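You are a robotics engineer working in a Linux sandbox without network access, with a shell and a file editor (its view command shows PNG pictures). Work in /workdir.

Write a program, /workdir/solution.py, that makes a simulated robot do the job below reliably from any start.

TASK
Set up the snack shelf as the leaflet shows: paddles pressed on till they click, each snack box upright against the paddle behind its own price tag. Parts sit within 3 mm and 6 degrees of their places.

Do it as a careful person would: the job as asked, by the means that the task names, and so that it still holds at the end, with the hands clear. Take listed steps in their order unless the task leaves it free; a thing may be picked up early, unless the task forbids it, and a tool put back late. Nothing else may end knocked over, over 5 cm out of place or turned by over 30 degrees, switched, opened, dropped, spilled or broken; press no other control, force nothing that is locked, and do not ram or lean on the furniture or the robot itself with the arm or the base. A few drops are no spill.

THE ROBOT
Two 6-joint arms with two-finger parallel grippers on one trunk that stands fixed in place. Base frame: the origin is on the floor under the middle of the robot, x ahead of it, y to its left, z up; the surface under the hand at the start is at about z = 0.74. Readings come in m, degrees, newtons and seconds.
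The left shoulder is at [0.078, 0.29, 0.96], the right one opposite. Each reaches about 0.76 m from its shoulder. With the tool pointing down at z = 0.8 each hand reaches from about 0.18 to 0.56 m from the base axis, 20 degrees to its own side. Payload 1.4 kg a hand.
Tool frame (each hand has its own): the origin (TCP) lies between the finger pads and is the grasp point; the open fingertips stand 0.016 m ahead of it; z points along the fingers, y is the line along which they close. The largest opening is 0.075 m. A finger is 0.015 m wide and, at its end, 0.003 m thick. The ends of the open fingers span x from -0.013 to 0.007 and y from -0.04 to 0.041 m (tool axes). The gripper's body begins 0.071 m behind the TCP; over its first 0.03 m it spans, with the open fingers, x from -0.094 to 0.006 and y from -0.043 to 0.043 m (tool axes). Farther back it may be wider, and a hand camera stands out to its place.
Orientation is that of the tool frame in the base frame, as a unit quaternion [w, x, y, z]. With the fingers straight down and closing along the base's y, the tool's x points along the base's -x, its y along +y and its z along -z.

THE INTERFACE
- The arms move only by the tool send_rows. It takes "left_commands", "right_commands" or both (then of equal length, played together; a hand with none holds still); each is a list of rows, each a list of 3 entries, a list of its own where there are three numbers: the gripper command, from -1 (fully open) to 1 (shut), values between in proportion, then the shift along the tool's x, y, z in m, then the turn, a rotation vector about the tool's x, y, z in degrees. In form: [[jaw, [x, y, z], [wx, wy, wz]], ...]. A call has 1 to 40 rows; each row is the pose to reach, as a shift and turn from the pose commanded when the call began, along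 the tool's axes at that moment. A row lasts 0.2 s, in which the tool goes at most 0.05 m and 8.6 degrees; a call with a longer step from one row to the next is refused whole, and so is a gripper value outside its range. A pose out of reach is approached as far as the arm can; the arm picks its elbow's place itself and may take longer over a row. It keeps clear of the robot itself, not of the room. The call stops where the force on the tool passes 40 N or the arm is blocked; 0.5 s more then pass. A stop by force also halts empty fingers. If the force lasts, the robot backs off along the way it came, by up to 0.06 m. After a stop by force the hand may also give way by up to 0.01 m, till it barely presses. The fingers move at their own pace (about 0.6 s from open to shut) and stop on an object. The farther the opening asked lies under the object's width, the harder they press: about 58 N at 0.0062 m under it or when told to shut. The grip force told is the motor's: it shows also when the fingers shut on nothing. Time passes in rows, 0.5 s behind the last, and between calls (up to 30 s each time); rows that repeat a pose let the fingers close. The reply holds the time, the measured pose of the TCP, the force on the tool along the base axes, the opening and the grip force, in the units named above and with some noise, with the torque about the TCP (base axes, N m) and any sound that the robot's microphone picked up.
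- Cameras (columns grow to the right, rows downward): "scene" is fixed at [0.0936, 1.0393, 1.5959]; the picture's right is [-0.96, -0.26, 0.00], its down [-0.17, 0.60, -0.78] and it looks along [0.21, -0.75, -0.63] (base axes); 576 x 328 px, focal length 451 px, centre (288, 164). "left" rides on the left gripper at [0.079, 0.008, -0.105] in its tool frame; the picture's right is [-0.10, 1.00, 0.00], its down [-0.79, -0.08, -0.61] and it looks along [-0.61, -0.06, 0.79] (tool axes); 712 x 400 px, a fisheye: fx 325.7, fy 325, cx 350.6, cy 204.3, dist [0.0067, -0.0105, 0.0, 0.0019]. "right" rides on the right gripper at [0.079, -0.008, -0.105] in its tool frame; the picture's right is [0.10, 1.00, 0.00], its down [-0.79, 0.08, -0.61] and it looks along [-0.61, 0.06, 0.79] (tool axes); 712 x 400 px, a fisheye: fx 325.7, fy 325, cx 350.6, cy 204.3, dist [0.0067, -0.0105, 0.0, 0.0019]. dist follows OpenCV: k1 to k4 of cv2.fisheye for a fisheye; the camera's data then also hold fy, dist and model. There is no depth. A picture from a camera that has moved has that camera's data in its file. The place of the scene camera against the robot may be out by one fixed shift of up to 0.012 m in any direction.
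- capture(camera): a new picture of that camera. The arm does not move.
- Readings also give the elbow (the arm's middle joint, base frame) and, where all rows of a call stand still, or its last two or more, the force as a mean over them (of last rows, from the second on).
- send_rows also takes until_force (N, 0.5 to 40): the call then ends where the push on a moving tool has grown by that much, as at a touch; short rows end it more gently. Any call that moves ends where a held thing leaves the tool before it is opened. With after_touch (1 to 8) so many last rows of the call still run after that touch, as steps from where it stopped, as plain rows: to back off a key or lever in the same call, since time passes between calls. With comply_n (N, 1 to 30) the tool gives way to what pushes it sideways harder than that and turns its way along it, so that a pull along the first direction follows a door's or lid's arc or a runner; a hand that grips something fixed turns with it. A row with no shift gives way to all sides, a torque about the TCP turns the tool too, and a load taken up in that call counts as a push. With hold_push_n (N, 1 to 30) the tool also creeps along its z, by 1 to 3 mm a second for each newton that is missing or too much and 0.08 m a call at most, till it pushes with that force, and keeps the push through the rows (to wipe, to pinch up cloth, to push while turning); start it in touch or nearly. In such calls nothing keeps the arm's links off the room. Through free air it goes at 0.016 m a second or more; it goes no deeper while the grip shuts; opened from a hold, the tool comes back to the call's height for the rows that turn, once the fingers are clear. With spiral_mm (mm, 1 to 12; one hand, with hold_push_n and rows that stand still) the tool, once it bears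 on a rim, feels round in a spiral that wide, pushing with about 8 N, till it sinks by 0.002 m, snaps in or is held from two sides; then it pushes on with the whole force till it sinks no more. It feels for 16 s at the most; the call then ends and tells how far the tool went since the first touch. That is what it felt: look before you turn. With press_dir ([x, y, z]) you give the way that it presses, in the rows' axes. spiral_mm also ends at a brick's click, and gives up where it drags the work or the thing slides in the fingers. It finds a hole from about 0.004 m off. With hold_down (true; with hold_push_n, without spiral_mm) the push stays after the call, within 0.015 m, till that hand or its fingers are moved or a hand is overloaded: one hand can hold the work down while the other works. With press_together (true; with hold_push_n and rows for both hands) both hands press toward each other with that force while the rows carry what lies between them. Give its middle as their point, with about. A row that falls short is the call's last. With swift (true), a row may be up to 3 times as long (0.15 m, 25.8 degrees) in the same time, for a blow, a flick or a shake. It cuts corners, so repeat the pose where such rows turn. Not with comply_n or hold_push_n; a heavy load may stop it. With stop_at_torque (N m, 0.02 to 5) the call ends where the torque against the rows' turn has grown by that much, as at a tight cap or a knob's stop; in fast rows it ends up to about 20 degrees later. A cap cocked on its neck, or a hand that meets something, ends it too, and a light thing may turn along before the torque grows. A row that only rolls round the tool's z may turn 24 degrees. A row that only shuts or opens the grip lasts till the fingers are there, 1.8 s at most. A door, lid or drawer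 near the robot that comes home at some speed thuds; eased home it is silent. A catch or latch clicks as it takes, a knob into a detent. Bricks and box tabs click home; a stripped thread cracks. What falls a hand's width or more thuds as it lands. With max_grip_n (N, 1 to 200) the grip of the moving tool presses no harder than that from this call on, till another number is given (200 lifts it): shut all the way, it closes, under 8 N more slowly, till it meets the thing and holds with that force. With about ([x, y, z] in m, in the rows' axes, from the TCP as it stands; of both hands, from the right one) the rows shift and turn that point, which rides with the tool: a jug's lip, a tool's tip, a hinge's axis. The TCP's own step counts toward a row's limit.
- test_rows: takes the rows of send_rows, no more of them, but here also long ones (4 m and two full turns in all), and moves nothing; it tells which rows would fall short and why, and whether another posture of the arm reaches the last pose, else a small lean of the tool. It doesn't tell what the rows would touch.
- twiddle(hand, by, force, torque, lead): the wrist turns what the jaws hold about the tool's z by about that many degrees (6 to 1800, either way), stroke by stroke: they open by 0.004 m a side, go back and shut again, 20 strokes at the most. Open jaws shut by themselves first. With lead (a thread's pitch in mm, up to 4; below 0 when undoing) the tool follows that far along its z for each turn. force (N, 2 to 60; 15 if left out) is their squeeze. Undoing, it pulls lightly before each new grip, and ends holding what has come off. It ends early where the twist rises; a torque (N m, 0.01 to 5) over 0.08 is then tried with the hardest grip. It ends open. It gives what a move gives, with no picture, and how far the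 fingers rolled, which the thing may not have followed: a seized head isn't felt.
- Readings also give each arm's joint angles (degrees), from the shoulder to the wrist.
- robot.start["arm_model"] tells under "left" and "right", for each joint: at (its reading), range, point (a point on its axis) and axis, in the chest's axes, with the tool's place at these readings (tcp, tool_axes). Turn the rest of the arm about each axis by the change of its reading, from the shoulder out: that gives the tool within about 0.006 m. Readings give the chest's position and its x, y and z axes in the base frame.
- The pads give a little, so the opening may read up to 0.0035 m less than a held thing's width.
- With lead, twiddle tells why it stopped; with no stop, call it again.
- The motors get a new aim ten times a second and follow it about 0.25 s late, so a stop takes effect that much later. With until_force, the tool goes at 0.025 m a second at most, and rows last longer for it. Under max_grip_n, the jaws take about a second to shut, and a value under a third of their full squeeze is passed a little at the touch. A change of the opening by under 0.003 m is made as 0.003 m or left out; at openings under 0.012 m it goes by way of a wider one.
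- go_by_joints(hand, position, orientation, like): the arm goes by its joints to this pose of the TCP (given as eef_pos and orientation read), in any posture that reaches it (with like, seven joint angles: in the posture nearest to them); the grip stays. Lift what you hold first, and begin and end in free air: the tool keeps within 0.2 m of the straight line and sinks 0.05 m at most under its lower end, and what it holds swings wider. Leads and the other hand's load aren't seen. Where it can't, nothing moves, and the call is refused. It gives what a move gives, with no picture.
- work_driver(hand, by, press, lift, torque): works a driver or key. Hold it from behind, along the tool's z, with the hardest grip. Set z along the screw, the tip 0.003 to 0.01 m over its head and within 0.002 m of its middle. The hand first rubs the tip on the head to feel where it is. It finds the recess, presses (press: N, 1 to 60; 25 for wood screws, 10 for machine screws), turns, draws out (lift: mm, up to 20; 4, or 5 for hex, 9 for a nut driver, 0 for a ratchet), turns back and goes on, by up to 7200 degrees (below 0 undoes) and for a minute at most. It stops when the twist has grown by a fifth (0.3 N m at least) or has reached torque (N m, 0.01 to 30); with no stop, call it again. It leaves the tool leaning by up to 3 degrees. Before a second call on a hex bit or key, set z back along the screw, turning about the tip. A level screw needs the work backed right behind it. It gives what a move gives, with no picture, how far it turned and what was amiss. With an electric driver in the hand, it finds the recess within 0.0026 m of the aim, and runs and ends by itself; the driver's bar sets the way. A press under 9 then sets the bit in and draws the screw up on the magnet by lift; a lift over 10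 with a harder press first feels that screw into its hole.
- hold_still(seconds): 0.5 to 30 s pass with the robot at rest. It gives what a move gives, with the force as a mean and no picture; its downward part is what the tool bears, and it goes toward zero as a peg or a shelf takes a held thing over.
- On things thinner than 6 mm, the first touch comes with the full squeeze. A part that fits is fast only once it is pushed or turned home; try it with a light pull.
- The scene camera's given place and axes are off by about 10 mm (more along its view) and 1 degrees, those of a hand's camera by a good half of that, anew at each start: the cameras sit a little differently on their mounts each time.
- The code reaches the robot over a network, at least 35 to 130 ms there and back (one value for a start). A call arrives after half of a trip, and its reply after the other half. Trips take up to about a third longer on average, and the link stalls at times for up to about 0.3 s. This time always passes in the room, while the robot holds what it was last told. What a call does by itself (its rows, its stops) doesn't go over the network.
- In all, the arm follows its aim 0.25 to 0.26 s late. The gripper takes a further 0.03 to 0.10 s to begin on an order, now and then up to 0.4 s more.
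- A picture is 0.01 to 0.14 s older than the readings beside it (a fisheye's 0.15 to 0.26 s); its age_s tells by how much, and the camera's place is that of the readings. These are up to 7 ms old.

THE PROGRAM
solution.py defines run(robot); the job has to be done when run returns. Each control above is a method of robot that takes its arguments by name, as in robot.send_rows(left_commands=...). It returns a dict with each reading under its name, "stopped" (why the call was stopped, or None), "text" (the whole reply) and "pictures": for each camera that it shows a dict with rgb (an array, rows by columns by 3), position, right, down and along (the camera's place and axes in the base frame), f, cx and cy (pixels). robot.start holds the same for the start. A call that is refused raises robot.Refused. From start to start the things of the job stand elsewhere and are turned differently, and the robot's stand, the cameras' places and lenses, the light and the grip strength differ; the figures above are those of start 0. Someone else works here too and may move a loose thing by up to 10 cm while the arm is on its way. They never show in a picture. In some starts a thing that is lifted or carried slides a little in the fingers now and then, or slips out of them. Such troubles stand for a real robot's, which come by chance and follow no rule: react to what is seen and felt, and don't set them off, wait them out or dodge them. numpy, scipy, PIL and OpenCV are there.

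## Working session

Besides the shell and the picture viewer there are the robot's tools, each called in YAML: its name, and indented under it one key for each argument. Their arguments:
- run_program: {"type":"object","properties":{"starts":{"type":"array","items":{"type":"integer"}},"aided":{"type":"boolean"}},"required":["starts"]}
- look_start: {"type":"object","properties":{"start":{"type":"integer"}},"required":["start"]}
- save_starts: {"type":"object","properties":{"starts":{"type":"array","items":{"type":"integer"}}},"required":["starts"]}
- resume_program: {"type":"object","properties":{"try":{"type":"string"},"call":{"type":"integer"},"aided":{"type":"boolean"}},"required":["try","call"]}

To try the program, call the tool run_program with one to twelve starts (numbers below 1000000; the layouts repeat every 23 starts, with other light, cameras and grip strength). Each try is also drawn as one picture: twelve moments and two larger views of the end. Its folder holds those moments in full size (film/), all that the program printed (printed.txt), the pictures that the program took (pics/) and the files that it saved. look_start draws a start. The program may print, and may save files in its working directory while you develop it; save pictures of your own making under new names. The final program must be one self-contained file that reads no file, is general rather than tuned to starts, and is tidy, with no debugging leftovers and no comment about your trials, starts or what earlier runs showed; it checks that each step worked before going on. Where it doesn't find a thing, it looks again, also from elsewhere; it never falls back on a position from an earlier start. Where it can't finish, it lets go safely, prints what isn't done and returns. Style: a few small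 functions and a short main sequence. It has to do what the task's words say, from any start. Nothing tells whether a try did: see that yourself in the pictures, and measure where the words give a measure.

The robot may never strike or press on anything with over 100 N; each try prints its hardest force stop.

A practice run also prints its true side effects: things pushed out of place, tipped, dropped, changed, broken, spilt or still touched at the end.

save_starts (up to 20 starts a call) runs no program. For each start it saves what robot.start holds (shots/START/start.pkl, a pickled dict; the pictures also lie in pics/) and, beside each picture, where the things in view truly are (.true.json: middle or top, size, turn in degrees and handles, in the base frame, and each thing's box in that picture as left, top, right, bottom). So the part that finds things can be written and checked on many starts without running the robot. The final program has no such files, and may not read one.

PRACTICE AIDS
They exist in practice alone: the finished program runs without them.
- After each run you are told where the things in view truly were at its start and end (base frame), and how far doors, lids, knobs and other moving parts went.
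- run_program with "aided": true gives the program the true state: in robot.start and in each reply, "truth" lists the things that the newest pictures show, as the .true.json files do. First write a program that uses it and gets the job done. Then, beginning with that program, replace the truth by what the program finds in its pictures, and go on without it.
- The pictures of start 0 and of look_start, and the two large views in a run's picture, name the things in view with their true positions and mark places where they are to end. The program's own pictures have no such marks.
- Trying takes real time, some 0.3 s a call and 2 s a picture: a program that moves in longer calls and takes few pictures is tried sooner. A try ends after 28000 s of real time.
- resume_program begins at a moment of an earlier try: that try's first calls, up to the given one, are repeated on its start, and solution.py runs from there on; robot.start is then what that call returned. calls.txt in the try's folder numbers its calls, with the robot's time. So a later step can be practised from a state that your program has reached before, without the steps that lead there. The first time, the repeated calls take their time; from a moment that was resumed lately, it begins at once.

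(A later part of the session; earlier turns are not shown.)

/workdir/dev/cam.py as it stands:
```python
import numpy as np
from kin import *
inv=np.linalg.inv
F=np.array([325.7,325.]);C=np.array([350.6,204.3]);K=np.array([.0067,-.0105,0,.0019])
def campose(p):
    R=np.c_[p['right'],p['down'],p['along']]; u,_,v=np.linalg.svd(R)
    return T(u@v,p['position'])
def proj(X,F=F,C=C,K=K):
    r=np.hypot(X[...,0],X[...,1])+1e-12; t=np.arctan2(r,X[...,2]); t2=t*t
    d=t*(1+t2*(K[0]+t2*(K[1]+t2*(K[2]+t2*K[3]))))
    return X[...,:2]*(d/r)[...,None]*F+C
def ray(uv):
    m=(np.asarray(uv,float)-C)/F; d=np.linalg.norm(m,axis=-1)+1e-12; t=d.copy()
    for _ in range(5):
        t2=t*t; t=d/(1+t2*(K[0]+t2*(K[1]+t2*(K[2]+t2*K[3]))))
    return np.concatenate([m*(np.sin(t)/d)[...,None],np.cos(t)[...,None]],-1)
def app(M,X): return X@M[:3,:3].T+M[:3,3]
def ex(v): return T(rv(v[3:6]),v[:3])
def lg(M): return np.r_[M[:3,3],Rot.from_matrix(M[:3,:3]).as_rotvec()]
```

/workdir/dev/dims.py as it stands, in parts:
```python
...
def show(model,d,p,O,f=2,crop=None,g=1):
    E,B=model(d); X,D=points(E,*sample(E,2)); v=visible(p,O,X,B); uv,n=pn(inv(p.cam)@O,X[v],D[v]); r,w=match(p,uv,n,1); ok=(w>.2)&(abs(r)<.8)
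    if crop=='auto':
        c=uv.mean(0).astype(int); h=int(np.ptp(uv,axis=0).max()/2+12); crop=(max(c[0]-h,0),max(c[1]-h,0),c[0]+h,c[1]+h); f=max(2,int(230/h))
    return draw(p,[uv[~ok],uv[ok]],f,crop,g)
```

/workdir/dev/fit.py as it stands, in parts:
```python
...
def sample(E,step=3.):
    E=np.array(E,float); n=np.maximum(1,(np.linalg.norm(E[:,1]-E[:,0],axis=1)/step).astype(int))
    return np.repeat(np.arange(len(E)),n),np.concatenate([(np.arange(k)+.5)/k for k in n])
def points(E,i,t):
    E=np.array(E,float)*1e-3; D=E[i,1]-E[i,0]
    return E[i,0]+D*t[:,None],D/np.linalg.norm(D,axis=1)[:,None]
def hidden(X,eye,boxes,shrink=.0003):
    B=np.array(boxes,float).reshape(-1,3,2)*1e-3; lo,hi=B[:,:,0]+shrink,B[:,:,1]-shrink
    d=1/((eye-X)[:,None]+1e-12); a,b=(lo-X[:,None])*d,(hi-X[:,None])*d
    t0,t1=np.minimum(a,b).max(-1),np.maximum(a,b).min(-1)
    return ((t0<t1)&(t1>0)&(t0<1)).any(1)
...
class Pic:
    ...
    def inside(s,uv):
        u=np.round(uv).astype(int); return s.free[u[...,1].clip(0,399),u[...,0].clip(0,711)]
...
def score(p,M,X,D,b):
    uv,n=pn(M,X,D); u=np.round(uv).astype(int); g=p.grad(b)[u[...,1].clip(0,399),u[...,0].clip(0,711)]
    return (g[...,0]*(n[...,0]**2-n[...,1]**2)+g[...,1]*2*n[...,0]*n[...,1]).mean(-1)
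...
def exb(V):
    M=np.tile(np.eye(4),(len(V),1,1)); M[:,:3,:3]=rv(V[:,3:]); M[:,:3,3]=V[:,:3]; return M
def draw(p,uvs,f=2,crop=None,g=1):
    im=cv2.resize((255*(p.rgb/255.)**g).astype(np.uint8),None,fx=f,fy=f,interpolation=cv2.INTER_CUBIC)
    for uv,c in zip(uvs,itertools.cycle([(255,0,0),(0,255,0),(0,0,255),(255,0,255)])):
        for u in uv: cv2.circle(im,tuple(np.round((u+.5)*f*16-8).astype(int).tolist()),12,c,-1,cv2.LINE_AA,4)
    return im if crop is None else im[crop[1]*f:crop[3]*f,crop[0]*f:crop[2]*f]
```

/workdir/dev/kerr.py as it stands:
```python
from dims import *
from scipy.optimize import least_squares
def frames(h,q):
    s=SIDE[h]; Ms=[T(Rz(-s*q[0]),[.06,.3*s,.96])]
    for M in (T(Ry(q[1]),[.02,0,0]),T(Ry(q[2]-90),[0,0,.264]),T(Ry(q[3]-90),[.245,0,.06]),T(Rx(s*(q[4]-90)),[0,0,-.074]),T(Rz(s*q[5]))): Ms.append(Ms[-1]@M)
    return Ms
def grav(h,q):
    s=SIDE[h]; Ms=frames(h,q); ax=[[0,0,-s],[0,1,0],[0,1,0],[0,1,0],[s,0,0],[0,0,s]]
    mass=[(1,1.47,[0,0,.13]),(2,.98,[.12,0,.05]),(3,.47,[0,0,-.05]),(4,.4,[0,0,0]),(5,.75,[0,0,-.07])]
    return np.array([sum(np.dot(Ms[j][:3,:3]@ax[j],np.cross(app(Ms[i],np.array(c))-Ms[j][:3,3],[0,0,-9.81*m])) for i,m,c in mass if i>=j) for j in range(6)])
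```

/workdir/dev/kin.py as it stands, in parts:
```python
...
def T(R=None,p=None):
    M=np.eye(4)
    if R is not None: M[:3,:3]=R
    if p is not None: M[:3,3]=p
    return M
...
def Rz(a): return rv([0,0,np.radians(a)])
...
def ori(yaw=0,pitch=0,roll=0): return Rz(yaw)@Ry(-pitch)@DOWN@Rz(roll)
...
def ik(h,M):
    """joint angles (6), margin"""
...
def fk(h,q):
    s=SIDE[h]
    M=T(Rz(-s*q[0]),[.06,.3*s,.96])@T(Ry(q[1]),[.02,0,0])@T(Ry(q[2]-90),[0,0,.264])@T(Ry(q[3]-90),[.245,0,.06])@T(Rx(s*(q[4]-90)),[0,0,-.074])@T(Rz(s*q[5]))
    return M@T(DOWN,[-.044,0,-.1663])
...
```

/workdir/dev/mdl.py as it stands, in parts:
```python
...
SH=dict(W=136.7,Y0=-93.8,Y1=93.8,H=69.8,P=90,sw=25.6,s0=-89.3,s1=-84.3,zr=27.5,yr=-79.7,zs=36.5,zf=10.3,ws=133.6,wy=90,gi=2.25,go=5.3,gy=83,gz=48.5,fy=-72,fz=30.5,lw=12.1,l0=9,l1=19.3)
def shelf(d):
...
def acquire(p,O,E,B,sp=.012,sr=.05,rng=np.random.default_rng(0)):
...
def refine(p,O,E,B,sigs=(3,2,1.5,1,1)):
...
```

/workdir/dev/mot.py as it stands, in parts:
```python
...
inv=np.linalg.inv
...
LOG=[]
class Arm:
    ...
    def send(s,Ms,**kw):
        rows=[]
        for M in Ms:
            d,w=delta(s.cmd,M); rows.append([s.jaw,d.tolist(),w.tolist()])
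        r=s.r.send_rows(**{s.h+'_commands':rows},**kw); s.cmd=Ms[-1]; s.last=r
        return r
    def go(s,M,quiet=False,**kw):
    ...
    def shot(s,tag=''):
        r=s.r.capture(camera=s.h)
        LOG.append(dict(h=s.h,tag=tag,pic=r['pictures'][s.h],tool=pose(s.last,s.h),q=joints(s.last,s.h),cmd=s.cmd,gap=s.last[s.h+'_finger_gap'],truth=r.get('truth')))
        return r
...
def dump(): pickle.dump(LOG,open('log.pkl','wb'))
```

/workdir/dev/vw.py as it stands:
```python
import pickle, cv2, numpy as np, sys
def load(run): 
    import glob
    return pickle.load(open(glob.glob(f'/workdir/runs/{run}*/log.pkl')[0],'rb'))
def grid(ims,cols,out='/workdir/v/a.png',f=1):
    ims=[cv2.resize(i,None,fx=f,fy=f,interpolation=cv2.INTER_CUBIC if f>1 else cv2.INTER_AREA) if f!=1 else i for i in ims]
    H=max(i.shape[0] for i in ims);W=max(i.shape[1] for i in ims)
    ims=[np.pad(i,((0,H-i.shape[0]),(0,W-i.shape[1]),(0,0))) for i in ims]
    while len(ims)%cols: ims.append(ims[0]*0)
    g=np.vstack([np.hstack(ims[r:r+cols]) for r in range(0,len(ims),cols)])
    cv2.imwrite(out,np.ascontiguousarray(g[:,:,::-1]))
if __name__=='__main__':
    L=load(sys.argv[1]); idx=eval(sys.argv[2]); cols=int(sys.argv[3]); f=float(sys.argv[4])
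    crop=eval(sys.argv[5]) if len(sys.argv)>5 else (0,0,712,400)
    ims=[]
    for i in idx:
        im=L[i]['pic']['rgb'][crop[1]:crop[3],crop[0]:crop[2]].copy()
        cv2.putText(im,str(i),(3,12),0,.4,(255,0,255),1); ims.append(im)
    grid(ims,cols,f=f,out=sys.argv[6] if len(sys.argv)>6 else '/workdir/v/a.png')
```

```bash
cd /workdir/dev; cat > t7.py <<'E'
from kerr import *
np.set_printoptions(precision=2,suppress=True,linewidth=190)
R=pickle.load(open('kin.pkl','rb'))
def fkg(h,q,g):
    s=SIDE[h]; M=T(p=[.06,.3*s,.96])
    Ls=[T(Rz(-s*q[0])),T(Ry(q[1]),[.02,0,0]),T(Ry(q[2]-90),[0,0,.264]),T(Ry(q[3]-90),[.245,0,.06]),T(Rx(s*(q[4]-90)),[0,0,-.074]),T(Rz(s*q[5]))]
    for i,l in enumerate(Ls): M=M@(ex(g[i]) if g[i].any() else np.eye(4))@l
    return M@T(DOWN,[-.044,0,-.1663])
G=dict(off=(6,4),mount=(6,4),grav=(6,2),dir=(6,1),base=(6,8),gain=(6,3),quad=(6,2),geo=(30,4))
for (run,h),ps in R.items():
    for p in ps:
        p['q']=ik(h,p['tool'])[0]; p['tau']=grav(h,p['q']); p['e']=ik(h,p['cmd'])[0]-p['q']
        Cv=inv(p['H'])+np.diag([.5e-3]*3+[.002]*3)**2; p['Lw']=np.linalg.cholesky(inv(Cv)).T
    qm=np.mean([p['q'] for p in ps],0)
    print(run,h,len(ps))
    for use in (['base'],['gain'],['base','gain'],['base','gain','quad'],['base','geo']):
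        use=['off','mount','grav','dir']+use; pr=np.concatenate([[G[k][1]]*G[k][0] for k in use])
        def un(x):
            o={k:np.zeros(G[k][0]) for k in G}; i=0
            for k in use: o[k]=x[i:i+G[k][0]]; i+=G[k][0]
            return o
        def pred(o,p):
            u=(p['q']-qm)/57
            return fkg(h,p['q']+o['off']+o['grav']*p['tau']+o['dir']*p['e']+o['gain']*u+o['quad']*u*u,np.r_[o['base'],o['geo']].reshape(6,6)*[1e-3,1e-3,1e-3,2e-3,2e-3,2e-3])@p['mount']@ex(o['mount']*[1e-3,1e-3,1e-3,2e-3,2e-3,2e-3])
        def res(x): o=un(x); return np.concatenate([p['Lw']@lg(inv(p['cam'])@pred(o,p)) for p in ps]+[x/pr])
        s=least_squares(res,np.zeros(len(pr)),loss='soft_l1',max_nfev=12); o=un(s.x)
        e=np.array([lg(inv(p['cam'])@pred(o,p))*[1e3,1e3,1e3,57,57,57] for p in ps])
        print('  ',use[4:],round(s.cost),np.median(abs(e),0)*1.5, *( [f'\n       {k} {o[k]}' for k in use] if use[4:]==['base','gain'] else []))
E
python3 t7.py
```

```text
006_start0 left 16
   ['base'] 65 [1.14 2.59 1.13 0.32 0.13 0.17]
   ['gain'] 83 [2.42 3.05 0.94 0.52 0.25 0.19]
   ['base', 'gain'] 70 [1.98 2.78 0.89 0.45 0.25 0.18] 
       off [-1.79  0.44 -1.02  4.92 -2.22  0.69] 
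       mount [ 1.9   2.57 -0.29 -1.63  0.75 -0.09] 
       grav [ 0.    0.22 -0.42  1.21  0.19 -0.  ] 
       dir [-0.4  -0.14 -0.19 -0.31 -0.13 -0.16] 
       base [ 3.35  0.38  1.23  1.02 -1.07  0.21] 
       gain [-0.64 -2.28  0.48  0.38 -0.51 -0.11]
   ['base', 'gain', 'quad'] 49 [1.2  1.81 0.94 0.43 0.17 0.11]
   ['base', 'geo'] 45 [1.14 1.65 1.   0.31 0.12 0.1 ]
006_start0 right 24
   ['base'] 194 [1.65 2.2  1.32 0.24 0.3  0.32]
   ['gain'] 191 [2.66 1.45 1.34 0.38 0.82 0.28]
   ['base', 'gain'] 161 [2.25 1.54 0.93 0.4  0.66 0.2 ] 
       off [-1.41  2.07  0.26  2.8  -0.93 -1.62] 
       mount [ 4.44  3.65  7.02 -1.79  2.23  0.05] 
       grav [-0.    0.17 -0.56  0.81 -0.63  0.  ] 
       dir [-0.4  -0.11 -0.02  0.16 -0.09  0.06] 
       base [ 4.02  1.14  0.04 -0.05 -0.14 -0.17] 
       gain [-2.37 -2.29  0.14  0.37  1.31 -0.23]
   ['base', 'gain', 'quad'] 152 [2.15 1.61 0.71 0.32 0.62 0.14]
   ['base', 'geo'] 215 [2.73 2.85 1.88 0.25 0.32 0.21]
006_start16 left 16
   ['base'] 167 [2.03 4.22 2.29 0.75 0.56 0.15]
   ['gain'] 165 [2.18 4.17 2.04 0.78 0.57 0.19]
   ['base', 'gain'] 164 [2.11 4.18 2.04 0.78 0.57 0.18] 
       off [ 0.73  0.07  0.22  0.4   0.9  -1.6 ] 
       mount [-1.28 -0.81 -0.5   0.73 -0.31  0.38] 
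       grav [ 0.    0.05 -0.22 -0.54  0.3   0.  ] 
       dir [-0.41 -0.13 -0.12  0.01 -0.01 -0.12] 
       base [-0.02 -0.26  0.12  0.25 -0.2  -0.08] 
       gain [-0.26  0.09  0.42  0.26 -0.5  -0.08]
   ['base', 'gain', 'quad'] 169 [2.62 4.04 2.19 0.77 0.62 0.19]
   ['base', 'geo'] 165 [1.73 4.37 2.3  0.72 0.56 0.16]
006_start16 right 23
   ['base'] 239 [2.26 2.33 1.55 0.39 0.53 0.26]
   ['gain'] 255 [2.9  2.46 1.12 0.65 0.83 0.4 ]
   ['base', 'gain'] 243 [2.88 1.35 0.95 0.69 0.71 0.33] 
       off [-0.72  0.87 -0.24  5.82 -0.06 -3.55] 
       mount [ 6.14 -3.92 -5.22 -1.48  2.61 -0.3 ] 
       grav [ 0.    0.3  -1.09  2.27  0.19  0.  ] 
       dir [-0.48 -0.12 -0.18  0.03 -0.15 -0.26] 
       base [ 3.08  0.57  1.54 -0.13 -0.95 -0.08] 
       gain [-1.28 -1.33  0.7  -0.18 -0.42  0.18]
   ['base', 'gain', 'quad'] 224 [3.46 1.68 1.23 0.62 0.47 0.64]
   ['base', 'geo'] 207 [2.15 1.78 1.89 0.63 0.57 0.23]
```

```bash
cd /workdir
cat > solution.py <<'E'
import sys; sys.path.insert(0,'/workdir/dev')
from mot import *
def run(robot):
    rng=np.random.default_rng(1)
    a=Arm(robot,'left'); h='left'
    M=T(ori(-10,8),[.455,.03,.86]); a.go(M); q0=ik(h,M)[0]
    for j in range(6):
        for d in (4,1,0,-1,-4,-1,0):
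            q=q0.copy(); q[j]+=d*(1 if j else .7); a.go(fk(h,q),quiet=True); a.shot(f'j{j}')
    for k in range(8):
        a.go(fk(h,q0+rng.choice([-3,3],6)),quiet=True); a.go(M,quiet=True); a.shot('plain')
        amp=np.array([1.2,2.5,2.5,2.5,2.2,2.5]); n=(6,10)[k%2]
        Ms=[]
        for i in range(n): Ms+=[fk(h,q0+amp*(1-i/n*.6)*(-1)**i*[1,1,-1,1,1,1])]*2
        a.send(Ms+[M]*2); a.shot(f'dith{n}')
    for k in range(12):
        a.go(M@T(p=[0,-.001*k,0]),quiet=True); a.shot('ystep')
    dump()
E
cat > dev/t8.py <<'E'
from kerr import *
np.set_printoptions(precision=2,suppress=True,linewidth=190)
L=load(sys.argv[1]); O=T(Rz(-90),[.463,.004,.74]); E,B=shelf(SH); prev=None
for l in L:
    p=Pic(l); h=l['h']
    if prev is None:
        best=[]
        for i in range(5): p.cam=p.nom.copy(); acquire(p,O,E,B); best.append((refine(p,O,E,B)[0],p.cam))
        p.cam=max(best,key=lambda b:b[0])[1]
    else: p.cam=prev.cam@inv(prev.nom)@p.nom; acquire(p,O,E,B,.001,.003)
    sc=refine(p,O,E,B); qr=ik(h,l['tool'])[0]; qc=ik(h,l['cmd'])[0]; Tt=p.cam@inv(p.mount); qt=ik(h,Tt)[0]
    if prev is None: e0=qt-qr; q0=qc; d0=(Tt-l['tool'])[:3,3]; p0=l['tool'][:3,3]
    if l['tag'][0]=='j': j=int(l['tag'][1]); print(l['tag'],round(sc[0],2),'cmd-rd %.2f rd %.2f true-rd %.2f'%((qc-qr)[j],(qr-q0)[j],(qt-qr-e0)[j]),((Tt-l['tool'])[:3,3]-d0)*1e3)
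    else: print(l['tag'],round(sc[0],2),qr-qc,(l['tool']-l['cmd'])[:3,3]*1e3,((Tt-l['tool'])[:3,3]-d0)*1e3)
    prev=p
E
```

```text
(no output)
```

run_program:
  starts: [0]

```text
start 0: the program ran to its end; ended at 119 s after 149 calls; force stops 0; side effects: none; picture: runs/007_start0/film.png
truly, at the start (base frame, m): spare snack shelf middle [0.463, 0.004, 0.775], turned -90.0 degrees; lane divider middle [0.496, -0.168, 0.775], turned -85.0 degrees; lane divider middle [0.5, -0.212, 0.775], turned -85.0 degrees; pusher track middle [0.387, 0.244, 0.755], turned 104.0 degrees; yellow price tag middle [0.313, -0.238, 0.761], turned -106.0 degrees; yellow oat bites box middle [0.336, 0.411, 0.787], turned -74.0 degrees; pusher track middle [0.246, 0.07, 0.755], turned 154.0 degrees; red price tag middle [0.244, -0.218, 0.761], turned -106.0 degrees; red raisins box middle [0.465, 0.372, 0.787], turned -108.0 degrees; pusher track middle [0.606, 0.259, 0.755], turned 48.0 degrees; green price tag middle [0.279, -0.228, 0.761], turned -106.0 degrees; green apple chips box middle [0.404, -0.392, 0.787], turned -63.0 degrees; pusher paddle middle [0.675, -0.221, 0.753], turned 33.0 degrees; pusher paddle middle [0.589, -0.316, 0.777], turned -72.0 degrees; pusher paddle middle [0.409, -0.291, 0.777], turned -98.0 degrees; tag block middle [0.279, -0.228, 0.747], turned -106.0 degrees
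truly, at the end (base frame, m): spare snack shelf middle [0.463, 0.004, 0.775], turned -90.0 degrees; lane divider middle [0.496, -0.168, 0.775], turned -85.0 degrees; lane divider middle [0.5, -0.212, 0.775], turned -85.0 degrees; pusher track middle [0.387, 0.244, 0.755], turned 104.0 degrees; yellow price tag middle [0.313, -0.238, 0.761], turned -106.0 degrees; yellow oat bites box middle [0.336, 0.411, 0.787], turned -74.0 degrees; pusher track middle [0.246, 0.07, 0.755], turned 154.0 degrees; red price tag middle [0.244, -0.218, 0.761], turned -106.0 degrees; red raisins box middle [0.465, 0.372, 0.787], turned -108.0 degrees; pusher track middle [0.606, 0.259, 0.755], turned 48.0 degrees; green price tag middle [0.279, -0.228, 0.761], turned -106.0 degrees; green apple chips box middle [0.404, -0.392, 0.787], turned -63.0 degrees; pusher paddle middle [0.675, -0.221, 0.753], turned 33.0 degrees; pusher paddle middle [0.589, -0.316, 0.777], turned -72.0 degrees; pusher paddle middle [0.409, -0.291, 0.777], turned -98.0 degrees; divider rack middle [0.498, -0.19, 0.75], turned 5.0 degrees
left go [0.455 0.03  0.86 ] err [-2.9  3.2  2.5] dq [-0.6 -0.4  0.4  0.8 -1.1  0.6] None [-8.6, 6.4, -2.5]
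```

```bash
cd /workdir/dev; python3 t8.py 007
```

```text
j0 0.7 cmd-rd 0.20 rd -0.20 true-rd 0.00 [0. 0. 0.]
j0 0.67 cmd-rd -0.24 rd -1.86 true-rd 0.32 [-1.58 -1.96  0.25]
j0 0.65 cmd-rd -0.35 rd -2.45 true-rd 0.25 [-1.46 -1.94  0.24]
j0 0.66 cmd-rd -0.41 rd -3.09 true-rd 0.74 [-1.78 -3.72  3.41]
j0 0.67 cmd-rd -0.30 rd -5.30 true-rd 0.73 [-1.57 -4.05  4.48]
j0 0.64 cmd-rd 0.04 rd -3.54 true-rd 0.46 [-0.1  -1.74  3.86]
j0 0.69 cmd-rd 0.15 rd -2.95 true-rd -0.02 [-0.19  0.02  0.06]
j1 0.67 cmd-rd 1.02 rd 2.98 true-rd -0.45 [0.7  1.15 2.05]
j1 0.67 cmd-rd -1.93 rd 2.93 true-rd -0.47 [0.37 0.43 0.72]
j1 0.74 cmd-rd -2.92 rd 2.92 true-rd 0.88 [ 0.69  0.1  -1.12]
j1 0.7 cmd-rd -3.07 rd 2.07 true-rd 0.32 [ 0.19 -0.56 -1.18]
j1 0.64 cmd-rd -2.01 rd -1.99 true-rd 0.26 [-0.65  0.41 -2.16]
j1 0.69 cmd-rd 0.97 rd -1.97 true-rd 0.00 [-0.34  0.75 -0.7 ]
j1 0.66 cmd-rd 1.59 rd -1.59 true-rd 0.23 [-0.02  0.07  0.86]
j2 0.65 cmd-rd 1.70 rd 2.30 true-rd -4.52 [ 0.77 -1.62  5.18]
j2 0.65 cmd-rd -1.03 rd 2.03 true-rd -3.77 [-1.27 -0.53  2.58]
j2 0.64 cmd-rd -0.00 rd 0.00 true-rd -3.02 [-0.5  -0.83  3.92]
j2 0.65 cmd-rd -0.27 rd -0.73 true-rd -4.21 [ 0.32 -1.79  4.22]
j2 0.69 cmd-rd 0.91 rd -4.91 true-rd -2.23 [-1.43 -0.27  1.82]
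j2 0.64 cmd-rd 0.70 rd -1.70 true-rd -4.26 [ 0.45 -1.65  4.55]
j2 0.67 cmd-rd 0.07 rd -0.07 true-rd -4.60 [-0.53 -1.03  3.51]
j3 0.51 cmd-rd 0.70 rd 3.30 true-rd 3.46 [-3.01 -2.81  5.14]
j3 0.66 cmd-rd -0.89 rd 1.89 true-rd 3.77 [-0.28 -1.99  4.44]
j3 0.65 cmd-rd -0.93 rd 0.93 true-rd 3.53 [-1.31 -1.22  4.13]
j3 0.66 cmd-rd -1.09 rd 0.09 true-rd 3.73 [-0.29 -1.84  3.75]
j3 0.62 cmd-rd -0.77 rd -3.23 true-rd 2.46 [-0.98 -1.    2.1 ]
j3 0.64 cmd-rd 0.33 rd -1.33 true-rd 3.18 [-0.32 -1.74  2.6 ]
j3 0.64 cmd-rd -0.18 rd 0.18 true-rd 3.59 [ 0.3  -1.87  3.67]
j4 0.65 cmd-rd 1.26 rd 2.74 true-rd 0.59 [-1.16 -2.6   3.19]
j4 0.67 cmd-rd -0.71 rd 1.71 true-rd 1.29 [-0.52 -1.97  3.48]
j4 0.66 cmd-rd -0.94 rd 0.94 true-rd 1.27 [-0.28 -1.22  3.59]
j4 0.67 cmd-rd -0.85 rd -0.15 true-rd 0.24 [-0.54  0.47  0.18]
j4 0.65 cmd-rd -0.98 rd -3.02 true-rd 0.36 [0.23 0.8  0.24]
j4 0.65 cmd-rd 1.10 rd -2.10 true-rd 0.82 [-1.05 -2.2   3.61]
j4 0.67 cmd-rd 0.92 rd -0.92 true-rd 0.85 [-0.41 -2.06  3.68]
j5 0.63 cmd-rd 0.97 rd 3.03 true-rd 0.23 [-0.2  -2.13  3.53]
j5 0.68 cmd-rd -0.85 rd 1.85 true-rd 0.52 [-0.24 -2.05  3.42]
j5 0.65 cmd-rd -1.01 rd 1.01 true-rd 0.47 [-0.09 -1.45  3.38]
j5 0.66 cmd-rd -0.72 rd -0.28 true-rd 0.48 [-0.21 -1.37  3.46]
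j5 0.68 cmd-rd -0.86 rd -3.14 true-rd 0.53 [-0.63 -0.95  3.63]
j5 0.65 cmd-rd 0.92 rd -1.92 true-rd 0.11 [ 0.07 -1.32  3.63]
j5 0.64 cmd-rd 0.73 rd -0.73 true-rd 0.24 [-0.04 -1.67  3.66]
plain 0.72 [-0.12  1.9  -0.41  1.29 -1.01 -0.79] [ -7.    2.9 -12.9] [-1.43  0.98 -0.21]
dith6 0.68 [-0.08  0.33  1.13 -0.65 -0.06 -0.29] [-2.1  2.2 -7.5] [-0.58 -0.64 -0.36]
plain 0.66 [ 0.01  1.22  0.32 -1.03  0.84 -0.84] [  2.    2.2 -11.4] [-0.59 -0.03 -1.09]
dith10 0.6 [-0.02  0.29  0.42 -0.41 -0.04 -0.13] [-0.5  0.5 -4.2] [-3.09  0.21  0.27]
plain 0.46 [-0.05  2.06 -1.21 -0.49  0.78  0.71] [  4.5  -0.3 -11.6] [-6.21  0.92 -0.15]
dith6 0.49 [-0.04  1.31 -0.33 -0.07 -0.12 -0.35] [-0.5  0.6 -9.1] [-6.7   0.87  1.15]
plain 0.69 [-0.05 -0.34 -0.68  0.91  0.65  0.82] [0.9 1.5 5.7] [-1.17  0.54  0.36]
dith10 0.65 [-0.12  0.2   0.73 -0.33 -0.21 -0.21] [-1.6  1.7 -4.7] [-0.63 -2.85  3.34]
plain 0.63 [ 0.04 -0.54 -0.02  0.22 -0.78 -0.84] [-1.3 -1.6  4.6] [-1.66 -3.05  3.78]
dith6 0.65 [ 0.04  0.05  0.63 -0.37 -0.04 -0.18] [-1.3  0.5 -3.1] [-0.24 -2.07  3.23]
plain 0.65 [-0.22 -0.81  1.93 -1.01 -1.17 -0.84] [-3.1  0.9 -1.7] [ 0.31 -2.58  3.56]
dith10 0.62 [-0.01  0.13  1.6  -1.17 -0.06 -0.34] [-2.   1.5 -8. ] [-0.57 -1.96  2.88]
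plain 0.62 [ 0.04 -1.06  0.66 -0.49 -1.03  0.54] [-1.1 -3.7  5.8] [-0.08 -3.58  3.67]
dith6 0.66 [-0.13  0.58 -0.11  0.08 -0.33 -0.44] [-0.6  0.9 -4.1] [-1.1  -2.15  2.88]
plain 0.62 [-0.34 -1.02 -1.07 -0.71 -0.93  0.68] [ 7.8 -5.5 13. ] [ 0.4  -1.55  3.24]
dith10 0.64 [ 0.07  0.83 -0.41  0.05  0.02 -0.03] [-0.2 -0.5 -4.9] [-0.61 -1.34  2.74]
ystep 0.67 [ 0.07  0.83 -0.41  0.05  0.02 -0.03] [-0.2 -0.5 -4.9] [-0.71  0.16 -0.66]
ystep 0.68 [-0.03  0.69 -0.14 -0.08  0.01 -0.14] [-0.03  0.48 -4.9 ] [-0.68  0.23 -0.61]
ystep 0.62 [-0.07  0.54  0.13 -0.21 -0.   -0.29] [-0.15  1.07 -4.9 ] [-2.63  0.67  0.3 ]
ystep 0.58 [-0.15  0.39  0.31 -0.25 -0.02 -0.37] [-0.08  1.85 -4.5 ] [-2.61  1.39  0.19]
ystep 0.63 [-0.23  0.17  0.74 -0.47 -0.03 -0.45] [-0.21  2.74 -4.6 ] [-2.42  1.09  0.28]
ystep 0.62 [-0.31 -0.02  1.1  -0.64 -0.04 -0.53] [-0.23  3.62 -4.6 ] [-2.24  1.17  0.37]
ystep 0.61 [-0.41 -0.24  1.53 -0.85 -0.04 -0.52] [-0.26  4.61 -4.7 ] [-2.06  0.8   0.41]
ystep 0.61 [-0.44 -0.53  1.31 -0.75 -0.08 -0.55] [ 0.72  4.09 -1.4 ] [-2.94  1.28 -1.83]
ystep 0.59 [-0.51 -0.58  0.81 -0.3  -0.04 -0.63] [1.49 4.58 1.2 ] [-2.2   1.08  1.06]
ystep 0.6 [-0.41 -0.63  0.73 -0.34 -0.08 -0.77] [1.46 3.56 1.9 ] [-1.94  1.27  0.89]
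ystep 0.61 [-0.42 -0.99  1.08 -0.59 -0.07 -0.79] [1.64 3.55 3.3 ] [-2.28  1.25  0.83]
ystep 0.57 [-0.46 -1.04  0.83 -0.44 -0.12 -0.71] [2.21 3.33 4.8 ] [-2.23  1.17  0.79]
```

```bash
cd /workdir/dev; cat > t9.py <<'E'
from kerr import *
np.set_printoptions(precision=2,suppress=True,linewidth=190)
L=load('007'); O=T(Rz(-90),[.463,.004,.74]); E,B=shelf(SH)
p=Pic(L[20]); best=[]
for i in range(14):
    p.cam=p.nom.copy(); acquire(p,O,E,B); best.append((refine(p,O,E,B)[0],p.cam))
best.sort(key=lambda b:-b[0]); ims=[]
for s,c in best[:9]: print(round(s,3),lg(inv(best[0][1])@c)*[1e3,1e3,1e3,57,57,57])
p.cam=best[0][1]; grid([show(shelf,SH,p,O,3,(60,0,600,300))],1)
E
python3 t9.py
```

```text
0.703 [ 0.  0.  0. -0.  0.  0.]
0.701 [-0.03  0.02 -0.    0.01  0.01  0.  ]
0.7 [ 0.   -0.01  0.   -0.   -0.   -0.  ]
0.7 [-0.03  0.01 -0.    0.    0.    0.  ]
0.7 [ 0.01  0.03  0.01  0.01 -0.    0.  ]
0.7 [-0.02  0.06  0.    0.01  0.   -0.  ]
0.699 [ 0.01  0.05  0.01  0.01 -0.   -0.  ]
0.699 [-0.02  0.05  0.01  0.01  0.    0.  ]
0.699 [-0.01  0.02  0.    0.01  0.    0.  ]
```

View /workdir/v/a.png

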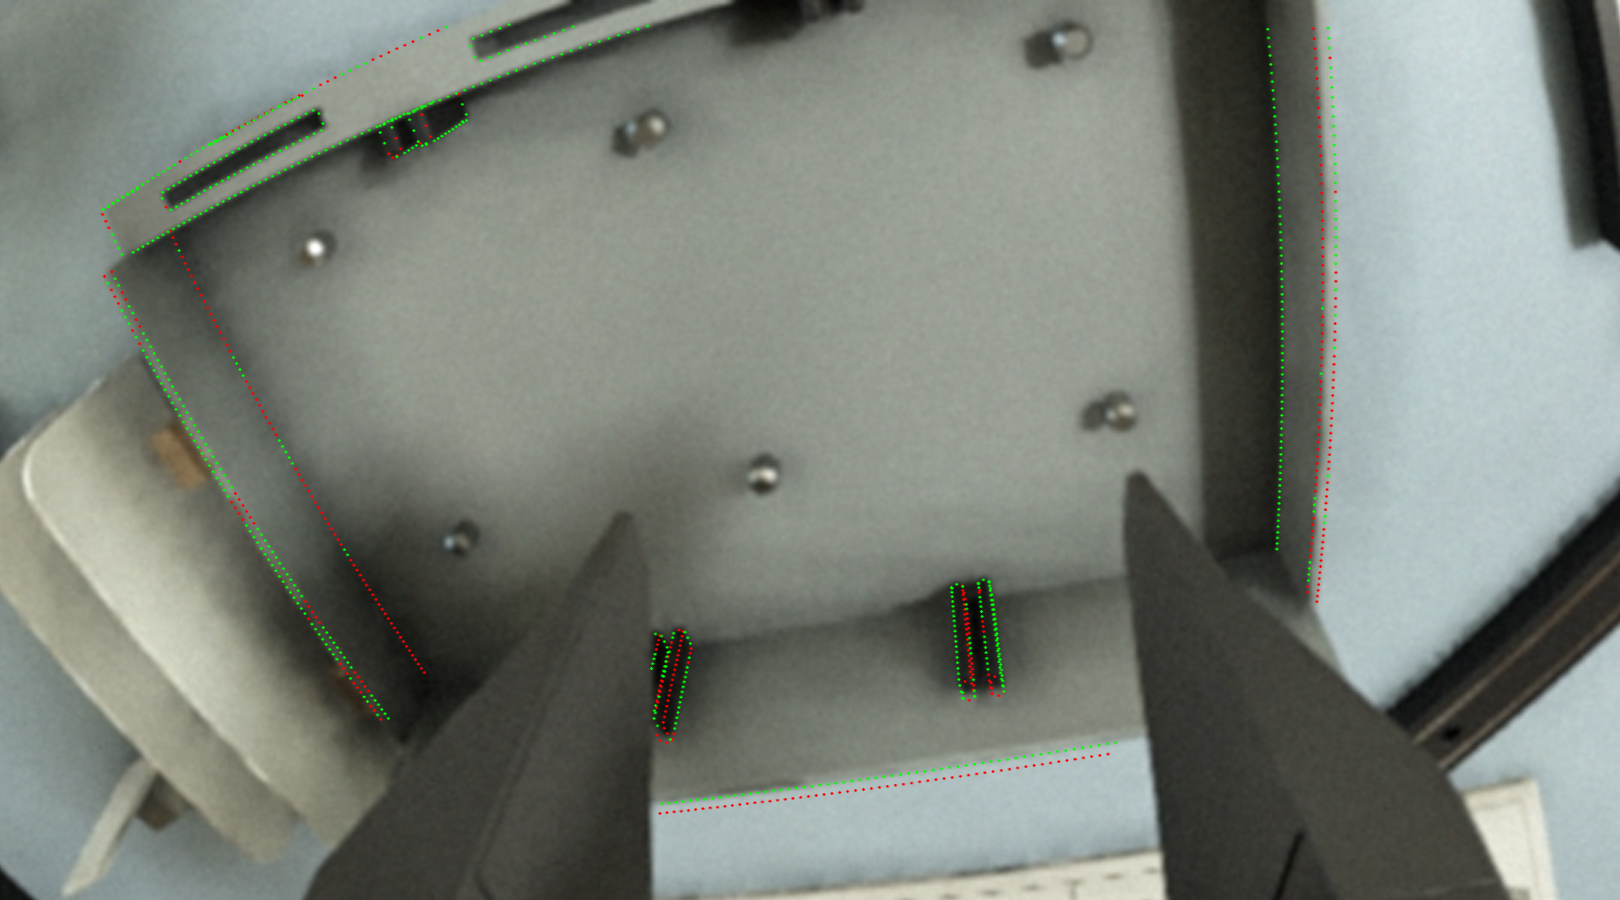

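```bash
cd /workdir/dev; cat > shp.py <<'E'
from fit import *
def prism(poly,lo,hi,axis=2,dark=0,crease=.5,r=.7):
    """edges of a prism: rows of p0,p1,n1,n2,(dark,crease,r)"""
    P=np.array(poly,float); t=np.roll(P,-1,0)-P; N=np.c_[t[:,1],-t[:,0]]/np.linalg.norm(t,axis=1)[:,None]
    up=lambda p,h: np.insert(p,axis,h); E=[]; k=(dark,crease,r)
    for i in range(len(P)):
        E+=[(up(P[i],h),up(P[i]+t[i],h),up(N[i],0),up([0,0],s),k) for h,s in ((lo,-1),(hi,1))]
        E+=[(up(P[i],lo),up(P[i],hi),up(N[i],0),up(N[i-1],0),k)]
    return E
def rect(a0,a1,b0,b1): return [(a0,b0),(a1,b0),(a1,b1),(a0,b1)]
def circ(a,b,r,n=10): return [(a+r*np.cos(t),b+r*np.sin(t)) for t in np.arange(n)*2*np.pi/n]
def block(b,**k): return prism(rect(*b[:4]),*b[4:],**k)
def mark(poly,h,axis=2,side=1,dark=1):
    return [(a,b,n,np.eye(3)[axis]*side,(dark,-1,0)) for a,b,n,_,_ in prism(poly,h,h,axis)[::3]]
class Shape:
    def __init__(s,boxes,edges,step=2.5,like=None):
        s.B=np.array(boxes,float).reshape(-1,3,2)*1e-3; E=np.array(edges,float)
        s.it=like.it if like else sample(E[:,:2],step); i,t=s.it
        s.X,s.D=points(E[:,:2],i,t); s.n1,s.n2=E[i,2],E[i,3]; s.dark,s.crease,s.r=E[i,4].T; s.r=s.r*1e-3
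        if like: s.keep=like.keep; return
        a,b,c=[s.holds(s.X+d*2e-4) for d in (s.n1-s.n2,s.n2-s.n1,s.n1+s.n2)]
        s.keep=(s.crease<0)|~((a|b)&~c|a&b)
    def holds(s,X): return ((X[:,None]>s.B[:,:,0])&(X[:,None]<s.B[:,:,1])).all(-1).any(-1)
    def view(s,eye,sel=None):
        """edge points, outward directions, weights, polarity"""
        v=eye-s.X; f1,f2=(v*s.n1).sum(1),(v*s.n2).sum(1); dist=np.linalg.norm(v,axis=1)
        m=np.cross(s.D,v); m/=np.linalg.norm(m,axis=1)[:,None]+1e-12
        paint=s.crease<0; out=np.where(paint[:,None],s.n1,s.n1+s.n2); m*=np.sign((m*out).sum(1))[:,None]
        sil=(f1*f2<0)&~paint
        w=np.where(paint,f2>.25*dist,np.where(sil,1,(f1>0)*s.crease))*s.keep
        X=s.X+s.r[:,None]*np.where(sil[:,None],m-out,-.3*out)
        return X,m,w,s.dark*(sil|paint)
def hid(X,eye,B): return hidden(X,eye,B.reshape(-1,6)*1e3)
def matchp(p,uv,n,sig,dark,thr=2.):
    R=int(2.5*sig+2.5); o=np.arange(-2*R,2*R+1)*.5; t=np.c_[n[:,1],-n[:,0]]
    pr=0
    for k in (-1.5,0,1.5):
        q=(uv[:,None]+n[:,None]*o[:,None]+t[:,None]*k).astype(np.float32)
        pr=pr+cv2.remap(p.im,q[...,0],q[...,1],cv2.INTER_CUBIC)/3
    d=pr[:,2:]-pr[:,:-2]; g=np.sqrt((d**2).mean(-1))*(d.mean(-1)*dark[:,None]>=0); o=o[2:-2]
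    a,b,c=g[:,:-2],g[:,1:-1],g[:,2:]
    w=((b>=a)&(b>c))*np.clip(b-thr,0,None); w=w/(w+6)
    k=(w*np.exp(-.5*(o/sig)**2)).argmax(1); i=np.arange(len(k))
    a,b,c=a[i,k],b[i,k],c[i,k]
    return o[k]+.25*(a-c)/np.minimum(a-2*b+c,-1e-6),w[i,k]
def seen(p,O,S,others=()):
    M=inv(p.cam)@O; eye=inv(M)[:3,3]; X,m,w,dark=S.view(eye); uv=proj(app(M,X))
    i=np.nonzero((w>0)&p.inside(uv))[0]; i=i[~hid(S.X[i],eye,S.B)]
    for O2,S2 in others:
        A=inv(O2)@O; i=i[~hid(app(A,X[i]),app(A,eye),S2.B)]
    t=proj(app(M,X[i]+S.D[i]*1e-4))-uv[i]; L=np.linalg.norm(t,axis=1); n=np.c_[-t[:,1],t[:,0]]/L[:,None]
    n*=np.sign(((proj(app(M,X[i]+m[i]*1e-4))-uv[i])*n).sum(1))[:,None]
    return i,X[i],uv[i],n,w[i]*np.minimum(1,L*10*2.5/4),dark[i]
def jac(M,X,uv,n): return np.stack([((proj(app(M@ex(e),X))-uv)*n).sum(1)/1e-5 for e in np.eye(6)*1e-5],1)
def refine(p,O,S,sigs=(3,2,1.5,1,1),others=(),move='cam',dof=range(6)):
    dof=list(dof)
    for sig in sigs:
        i,X,uv,n,w0,dark=seen(p,O,S,others)
        if len(i)<10: return 0,0,O
        r,w=matchp(p,uv,n,sig,dark); w=w*w0; J=jac(inv(p.cam)@O,X,uv,n)[:,dof]; x=np.zeros(len(dof))
        for _ in range(5):
            ww=w/(1+((r-J@x)/(.7*sig))**2)**2; H=J.T@(J*ww[:,None]); x=np.linalg.solve(H+np.eye(len(dof))*1e3,J.T@(ww*r))
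        y=np.zeros(6); y[dof]=x
        if move=='cam': p.cam=O@inv(ex(y))@inv(O)@p.cam
        else: O=O@ex(y)
    p.H=H
    return ww.sum()/w0.sum(),len(i),O
def acquire(p,O,S,sp=.012,sr=.05,rng=np.random.default_rng(0)):
    piv=p.l['tool'][:3,3]
    for b,k in ((8,1),(5,.6),(3,.35),(2,.2),(1,.1)):
        if sp<.005 and b>3: continue
        i,X,uv,n,w,_=seen(p,O,S); j=rng.permutation(len(i))[:300]; mu=np.zeros(6); Cv=np.diag(np.r_[[sp]*3,[sr]*3]**2*k*k)
        for it in range(4):
            V=rng.multivariate_normal(mu,Cv,200); Cs=T(p=piv)@exb(V)@T(p=-piv)@p.cam
            sc=score(p,inv(Cs)@O,X[j],S.D[i[j]],b); e=V[np.argsort(-sc)[:25]]; mu=e.mean(0); Cv=np.cov(e.T)*1.3
        p.cam=T(p=piv)@ex(mu)@T(p=-piv)@p.cam
def fitdims(model,d,items,fixed=(),sigs=(2,1.5,1,1,1),move='cam',dof=range(6),intr=False):
    keys=[k for k in d if k not in fixed]; dof=list(dof)
    for sig in sigs:
        S=Shape(*model(d)); Sd=[Shape(*model({**d,k:d[k]+.01}),like=S) for k in keys]; rows=[]
        for item in items:
            p,O=item[:2]; M=inv(p.cam)@O; eye=inv(M)[:3,3]; i,X,uv,n,w0,dark=seen(p,O,S,item[2] if len(item)>2 else ()); r,w=matchp(p,uv,n,sig,dark)
            Jd=np.stack([np.clip(((proj(app(M,s.view(eye)[0][i]))-uv)*n).sum(1)/.01,-8,8) for s in Sd],1)
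            if intr: m=(uv-C); rr=(m*m).sum(1)/325**2; mn=(m*n).sum(1); Jd=np.c_[Jd,mn*.01,n,mn*rr*.01]
            rows.append([jac(M,X,uv,n)[:,dof],Jd,r,w*w0,r.copy()])
        nk=rows[0][1].shape[1]
        for _ in range(4):
            H=np.eye(nk)*.5; b=np.zeros(nk); st=[]
            for J,Jd,r,w,e in rows:
                ww=w/(1+(e/(.7*sig))**2)**2; A=inv(J.T@(J*ww[:,None])+np.eye(len(dof))*1e3); Bm=J.T@(Jd*ww[:,None]); g=J.T@(ww*r)
                H+=Jd.T@(Jd*ww[:,None])-Bm.T@A@Bm; b+=Jd.T@(ww*r)-Bm.T@A@g; st.append((A,Bm,g))
            xd=np.linalg.solve(H,b); xs=[A@(g-Bm@xd) for A,Bm,g in st]
            for row,x in zip(rows,xs): row[4]=row[2]-row[0]@x-row[1]@xd
        if intr: print('intr f%,cx,cy,k1%',xd[-4:]); return
        for k,x in zip(keys,xd): d[k]=round(float(d[k]+x),2)
        for item,x in zip(items,xs):
            y=np.zeros(6); y[dof]=x
            if move=='cam': item[0].cam=item[1]@inv(ex(y))@inv(item[1])@item[0].cam
            else: item[1]=item[1]@ex(y)
    e=np.concatenate([r[4] for r in rows]); w=np.concatenate([r[3] for r in rows])
    print(d,'mad',np.median(abs(e[w>.2])).round(3),'inl',(w/(1+(e/.7)**2)**2).sum().round())
    return d
def show(S,p,O,f=2,crop=None,g=1,others=()):
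    i,X,uv,n,w0,dark=seen(p,O,S,others); r,w=matchp(p,uv,n,1,dark); ok=(w>.15)&(abs(r)<.8)
    if crop=='auto':
        c=((uv.min(0)+uv.max(0))/2).astype(int); h=int(np.ptp(uv,axis=0).max()/2+12); crop=(max(c[0]-h,0),max(c[1]-h,0),c[0]+h,c[1]+h); f=max(2,int(230/h))
    return draw(p,[uv[~ok],uv[ok]],f,crop,g)
def truthpose(t): return T(Rz(t['yaw']),np.array(t['centre'])*[1,1,0]+[0,0,t['foot_top_z'][0]])
SH=dict(W=137,Y0=-94,Y1=94,H=70,P=90,sw=25.6,s0=-89.5,s1=-84.5,zr=28,yr=-80,zs=38,zf=11,ws=134,wy=91,gi=2.25,go=5.3,gy=83,gz=49,fy=-72,fz=31,lw=12.1,l0=9,l1=19.5,r=.7,pr=3.5,pz=17,yf=-58,yb=34,zb=0)
def shelf(d):
    g=type('D',(),d); W,P=g.W,g.P
    B=[(-W,W,g.Y0,g.Y1,g.zb,g.zf),(-W,W,g.Y0,g.yr,g.zb,g.zr),(-W,W,g.wy,g.Y1,g.zb,g.H),(-W,-g.ws,g.yr,g.wy,g.zb,g.zs),(g.ws,W,g.yr,g.wy,g.zb,g.zs)]
    E=sum((block(b,crease=0,r=g.r) for b in B),[])
    for x in (-P/2,P/2):
        for b in ((x-g.go,x+g.go,g.gy,g.wy,g.zf,g.gz),(x-g.go,x+g.go,g.yr,g.fy,g.zf,g.fz)):
            B+=[b]; E+=[e for e in block(b,dark=1,crease=0,r=0) if e[0][0]==e[1][0]]
    for x in (-P,0,P):
        E+=mark(rect(x-g.sw,x+g.sw,g.s0,g.s1),g.zr)+mark(rect(x-g.lw,x+g.lw,g.l0,g.l1),g.Y0,1,-1,-1)
        for y in (g.yf,g.yb): E+=prism(circ(x,y,g.pr,8),g.zf,g.pz,crease=0,r=0)
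    return B,E
E
cat > t10.py <<'E'
from shp import *; from vw import *
np.set_printoptions(precision=2,suppress=True,linewidth=190)
items=[]
for run in ('006_start0','006_start16'):
    L=load(run); O,out=pickle.load(open(run+'.cams2','rb'))
    for k,c,q in out: p=Pic(L[k]); p.cam=c; p.k=(run,k); items.append([p,O])
d=fitdims(shelf,dict(SH),items,fixed=('P','Y0','zr'),sigs=(3,2,2,1.5,1.5,1,1))
S=Shape(*shelf(d))
for p,O in items:
    best=[(refine(p,O,S)[0],p.cam)]
    for i in range(2): acquire(p,O,S,.004,.015); best.append((refine(p,O,S)[0],p.cam))
    p.sc,p.cam=max(best,key=lambda b:b[0])
print(np.array([p.sc for p,O in items]))
d=fitdims(shelf,d,items,fixed=('P','Y0','zr'),sigs=(2,1.5,1,1))
for r in ('006_start0','006_start16'):
  for h in SIDE: fitdims(shelf,dict(d),[i for i in items if i[0].k[0]==r and i[0].l['h']==h],fixed=[k for k in d if k!='r'],sigs=(1,),intr=True)
pickle.dump((d,[(p.k,p.cam,O) for p,O in items]),open('sh.pkl','wb'))
E
time python3 t10.py
```

```text
{'W': 136.81, 'Y0': -94, 'Y1': 93.75, 'H': 68.1, 'P': 90, 'sw': 25.63, 's0': -89.52, 's1': -84.52, 'zr': 28, 'yr': -79.77, 'zs': 37.91, 'zf': 10.71, 'ws': 133.81, 'wy': 89.57, 'gi': 2.25, 'go': 5.23, 'gy': 82.78, 'gz': 47.02, 'fy': -72.4, 'fz': 31.31, 'lw': 12.13, 'l0': 9.9, 'l1': 24.89, 'r': 0.5, 'pr': 4.26, 'pz': 13.32, 'yf': -57.03, 'yb': 35.01, 'zb': 0.44} mad 0.162 inl 17115.0
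[0.49 0.57 0.53 0.54 0.38 0.42 0.55 0.55 0.55 0.46 0.58 0.54 0.51 0.42 0.46 0.48 0.51 0.61 0.64 0.58 0.59 0.52 0.61 0.57 0.57 0.56 0.55 0.54 0.58 0.65 0.6  0.45 0.55 0.63 0.61 0.53 0.62
 0.55 0.6  0.5  0.49 0.58 0.52 0.48 0.4  0.55 0.57 0.55 0.45 0.5  0.45 0.63 0.48 0.52 0.5  0.62 0.62 0.49 0.53 0.6  0.62 0.5  0.48 0.51 0.55 0.52 0.66 0.44 0.49 0.46 0.58 0.62 0.45 0.51
 0.58 0.41 0.49 0.55 0.49]
{'W': 136.8, 'Y0': -94, 'Y1': 93.73, 'H': 67.95, 'P': 90, 'sw': 25.64, 's0': -89.53, 's1': -84.53, 'zr': 28, 'yr': -79.78, 'zs': 37.91, 'zf': 10.68, 'ws': 133.81, 'wy': 89.51, 'gi': 2.25, 'go': 5.22, 'gy': 82.71, 'gz': 47.06, 'fy': -72.4, 'fz': 31.45, 'lw': 12.13, 'l0': 9.92, 'l1': 24.87, 'r': 0.49, 'pr': 4.22, 'pz': 12.93, 'yf': -57.01, 'yb': 34.98, 'zb': 0.45} mad 0.162 inl 17239.0
intr f%,cx,cy,k1% [ 0.6   0.55  0.6  -0.72]
intr f%,cx,cy,k1% [ 0.03 -0.33  0.4   0.  ]
intr f%,cx,cy,k1% [0.22 0.15 0.44 0.05]
intr f%,cx,cy,k1% [ 0.16  0.18  0.04 -0.07]
real	0m41.070s
user	0m40.254s
sys	0m1.004s
```

```bash
cd /workdir/dev; cat > t11.py <<'E'
from shp import *; from vw import *
np.set_printoptions(precision=2,suppress=True,linewidth=190)
d,out=pickle.load(open('sh.pkl','rb')); Ls={r:load(r) for r in ('006_start0','006_start16')}
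items=[]
for (run,k),c,O in out: p=Pic(Ls[run][k]); p.cam=c; items.append([p,O])
S=Shape(*shelf(d))
# views from the side of the back corners
ims=[]
for p,O in items:
    for s in (-1,1):
        X=np.array([[s*135,88,45]])*1e-3; Xc=app(inv(p.cam)@O,X); uv=proj(Xc)[0].astype(int); eye=(inv(O)@p.cam)[:3,3]
        if 55<uv[1]<345 and uv[0]>55 and p.inside(uv[None]+np.array([[0,0],[25,25],[-25,25.]])).all():
            ims.append((np.linalg.norm(Xc),show(S,p,O,4,(uv[0]-55,uv[1]-55,uv[0]+55,uv[1]+55))))
ims.sort(key=lambda a:a[0]); grid([i[1] for i in ims[:6]],3)
E
python3 t11.py
```

```text
(no output)
```

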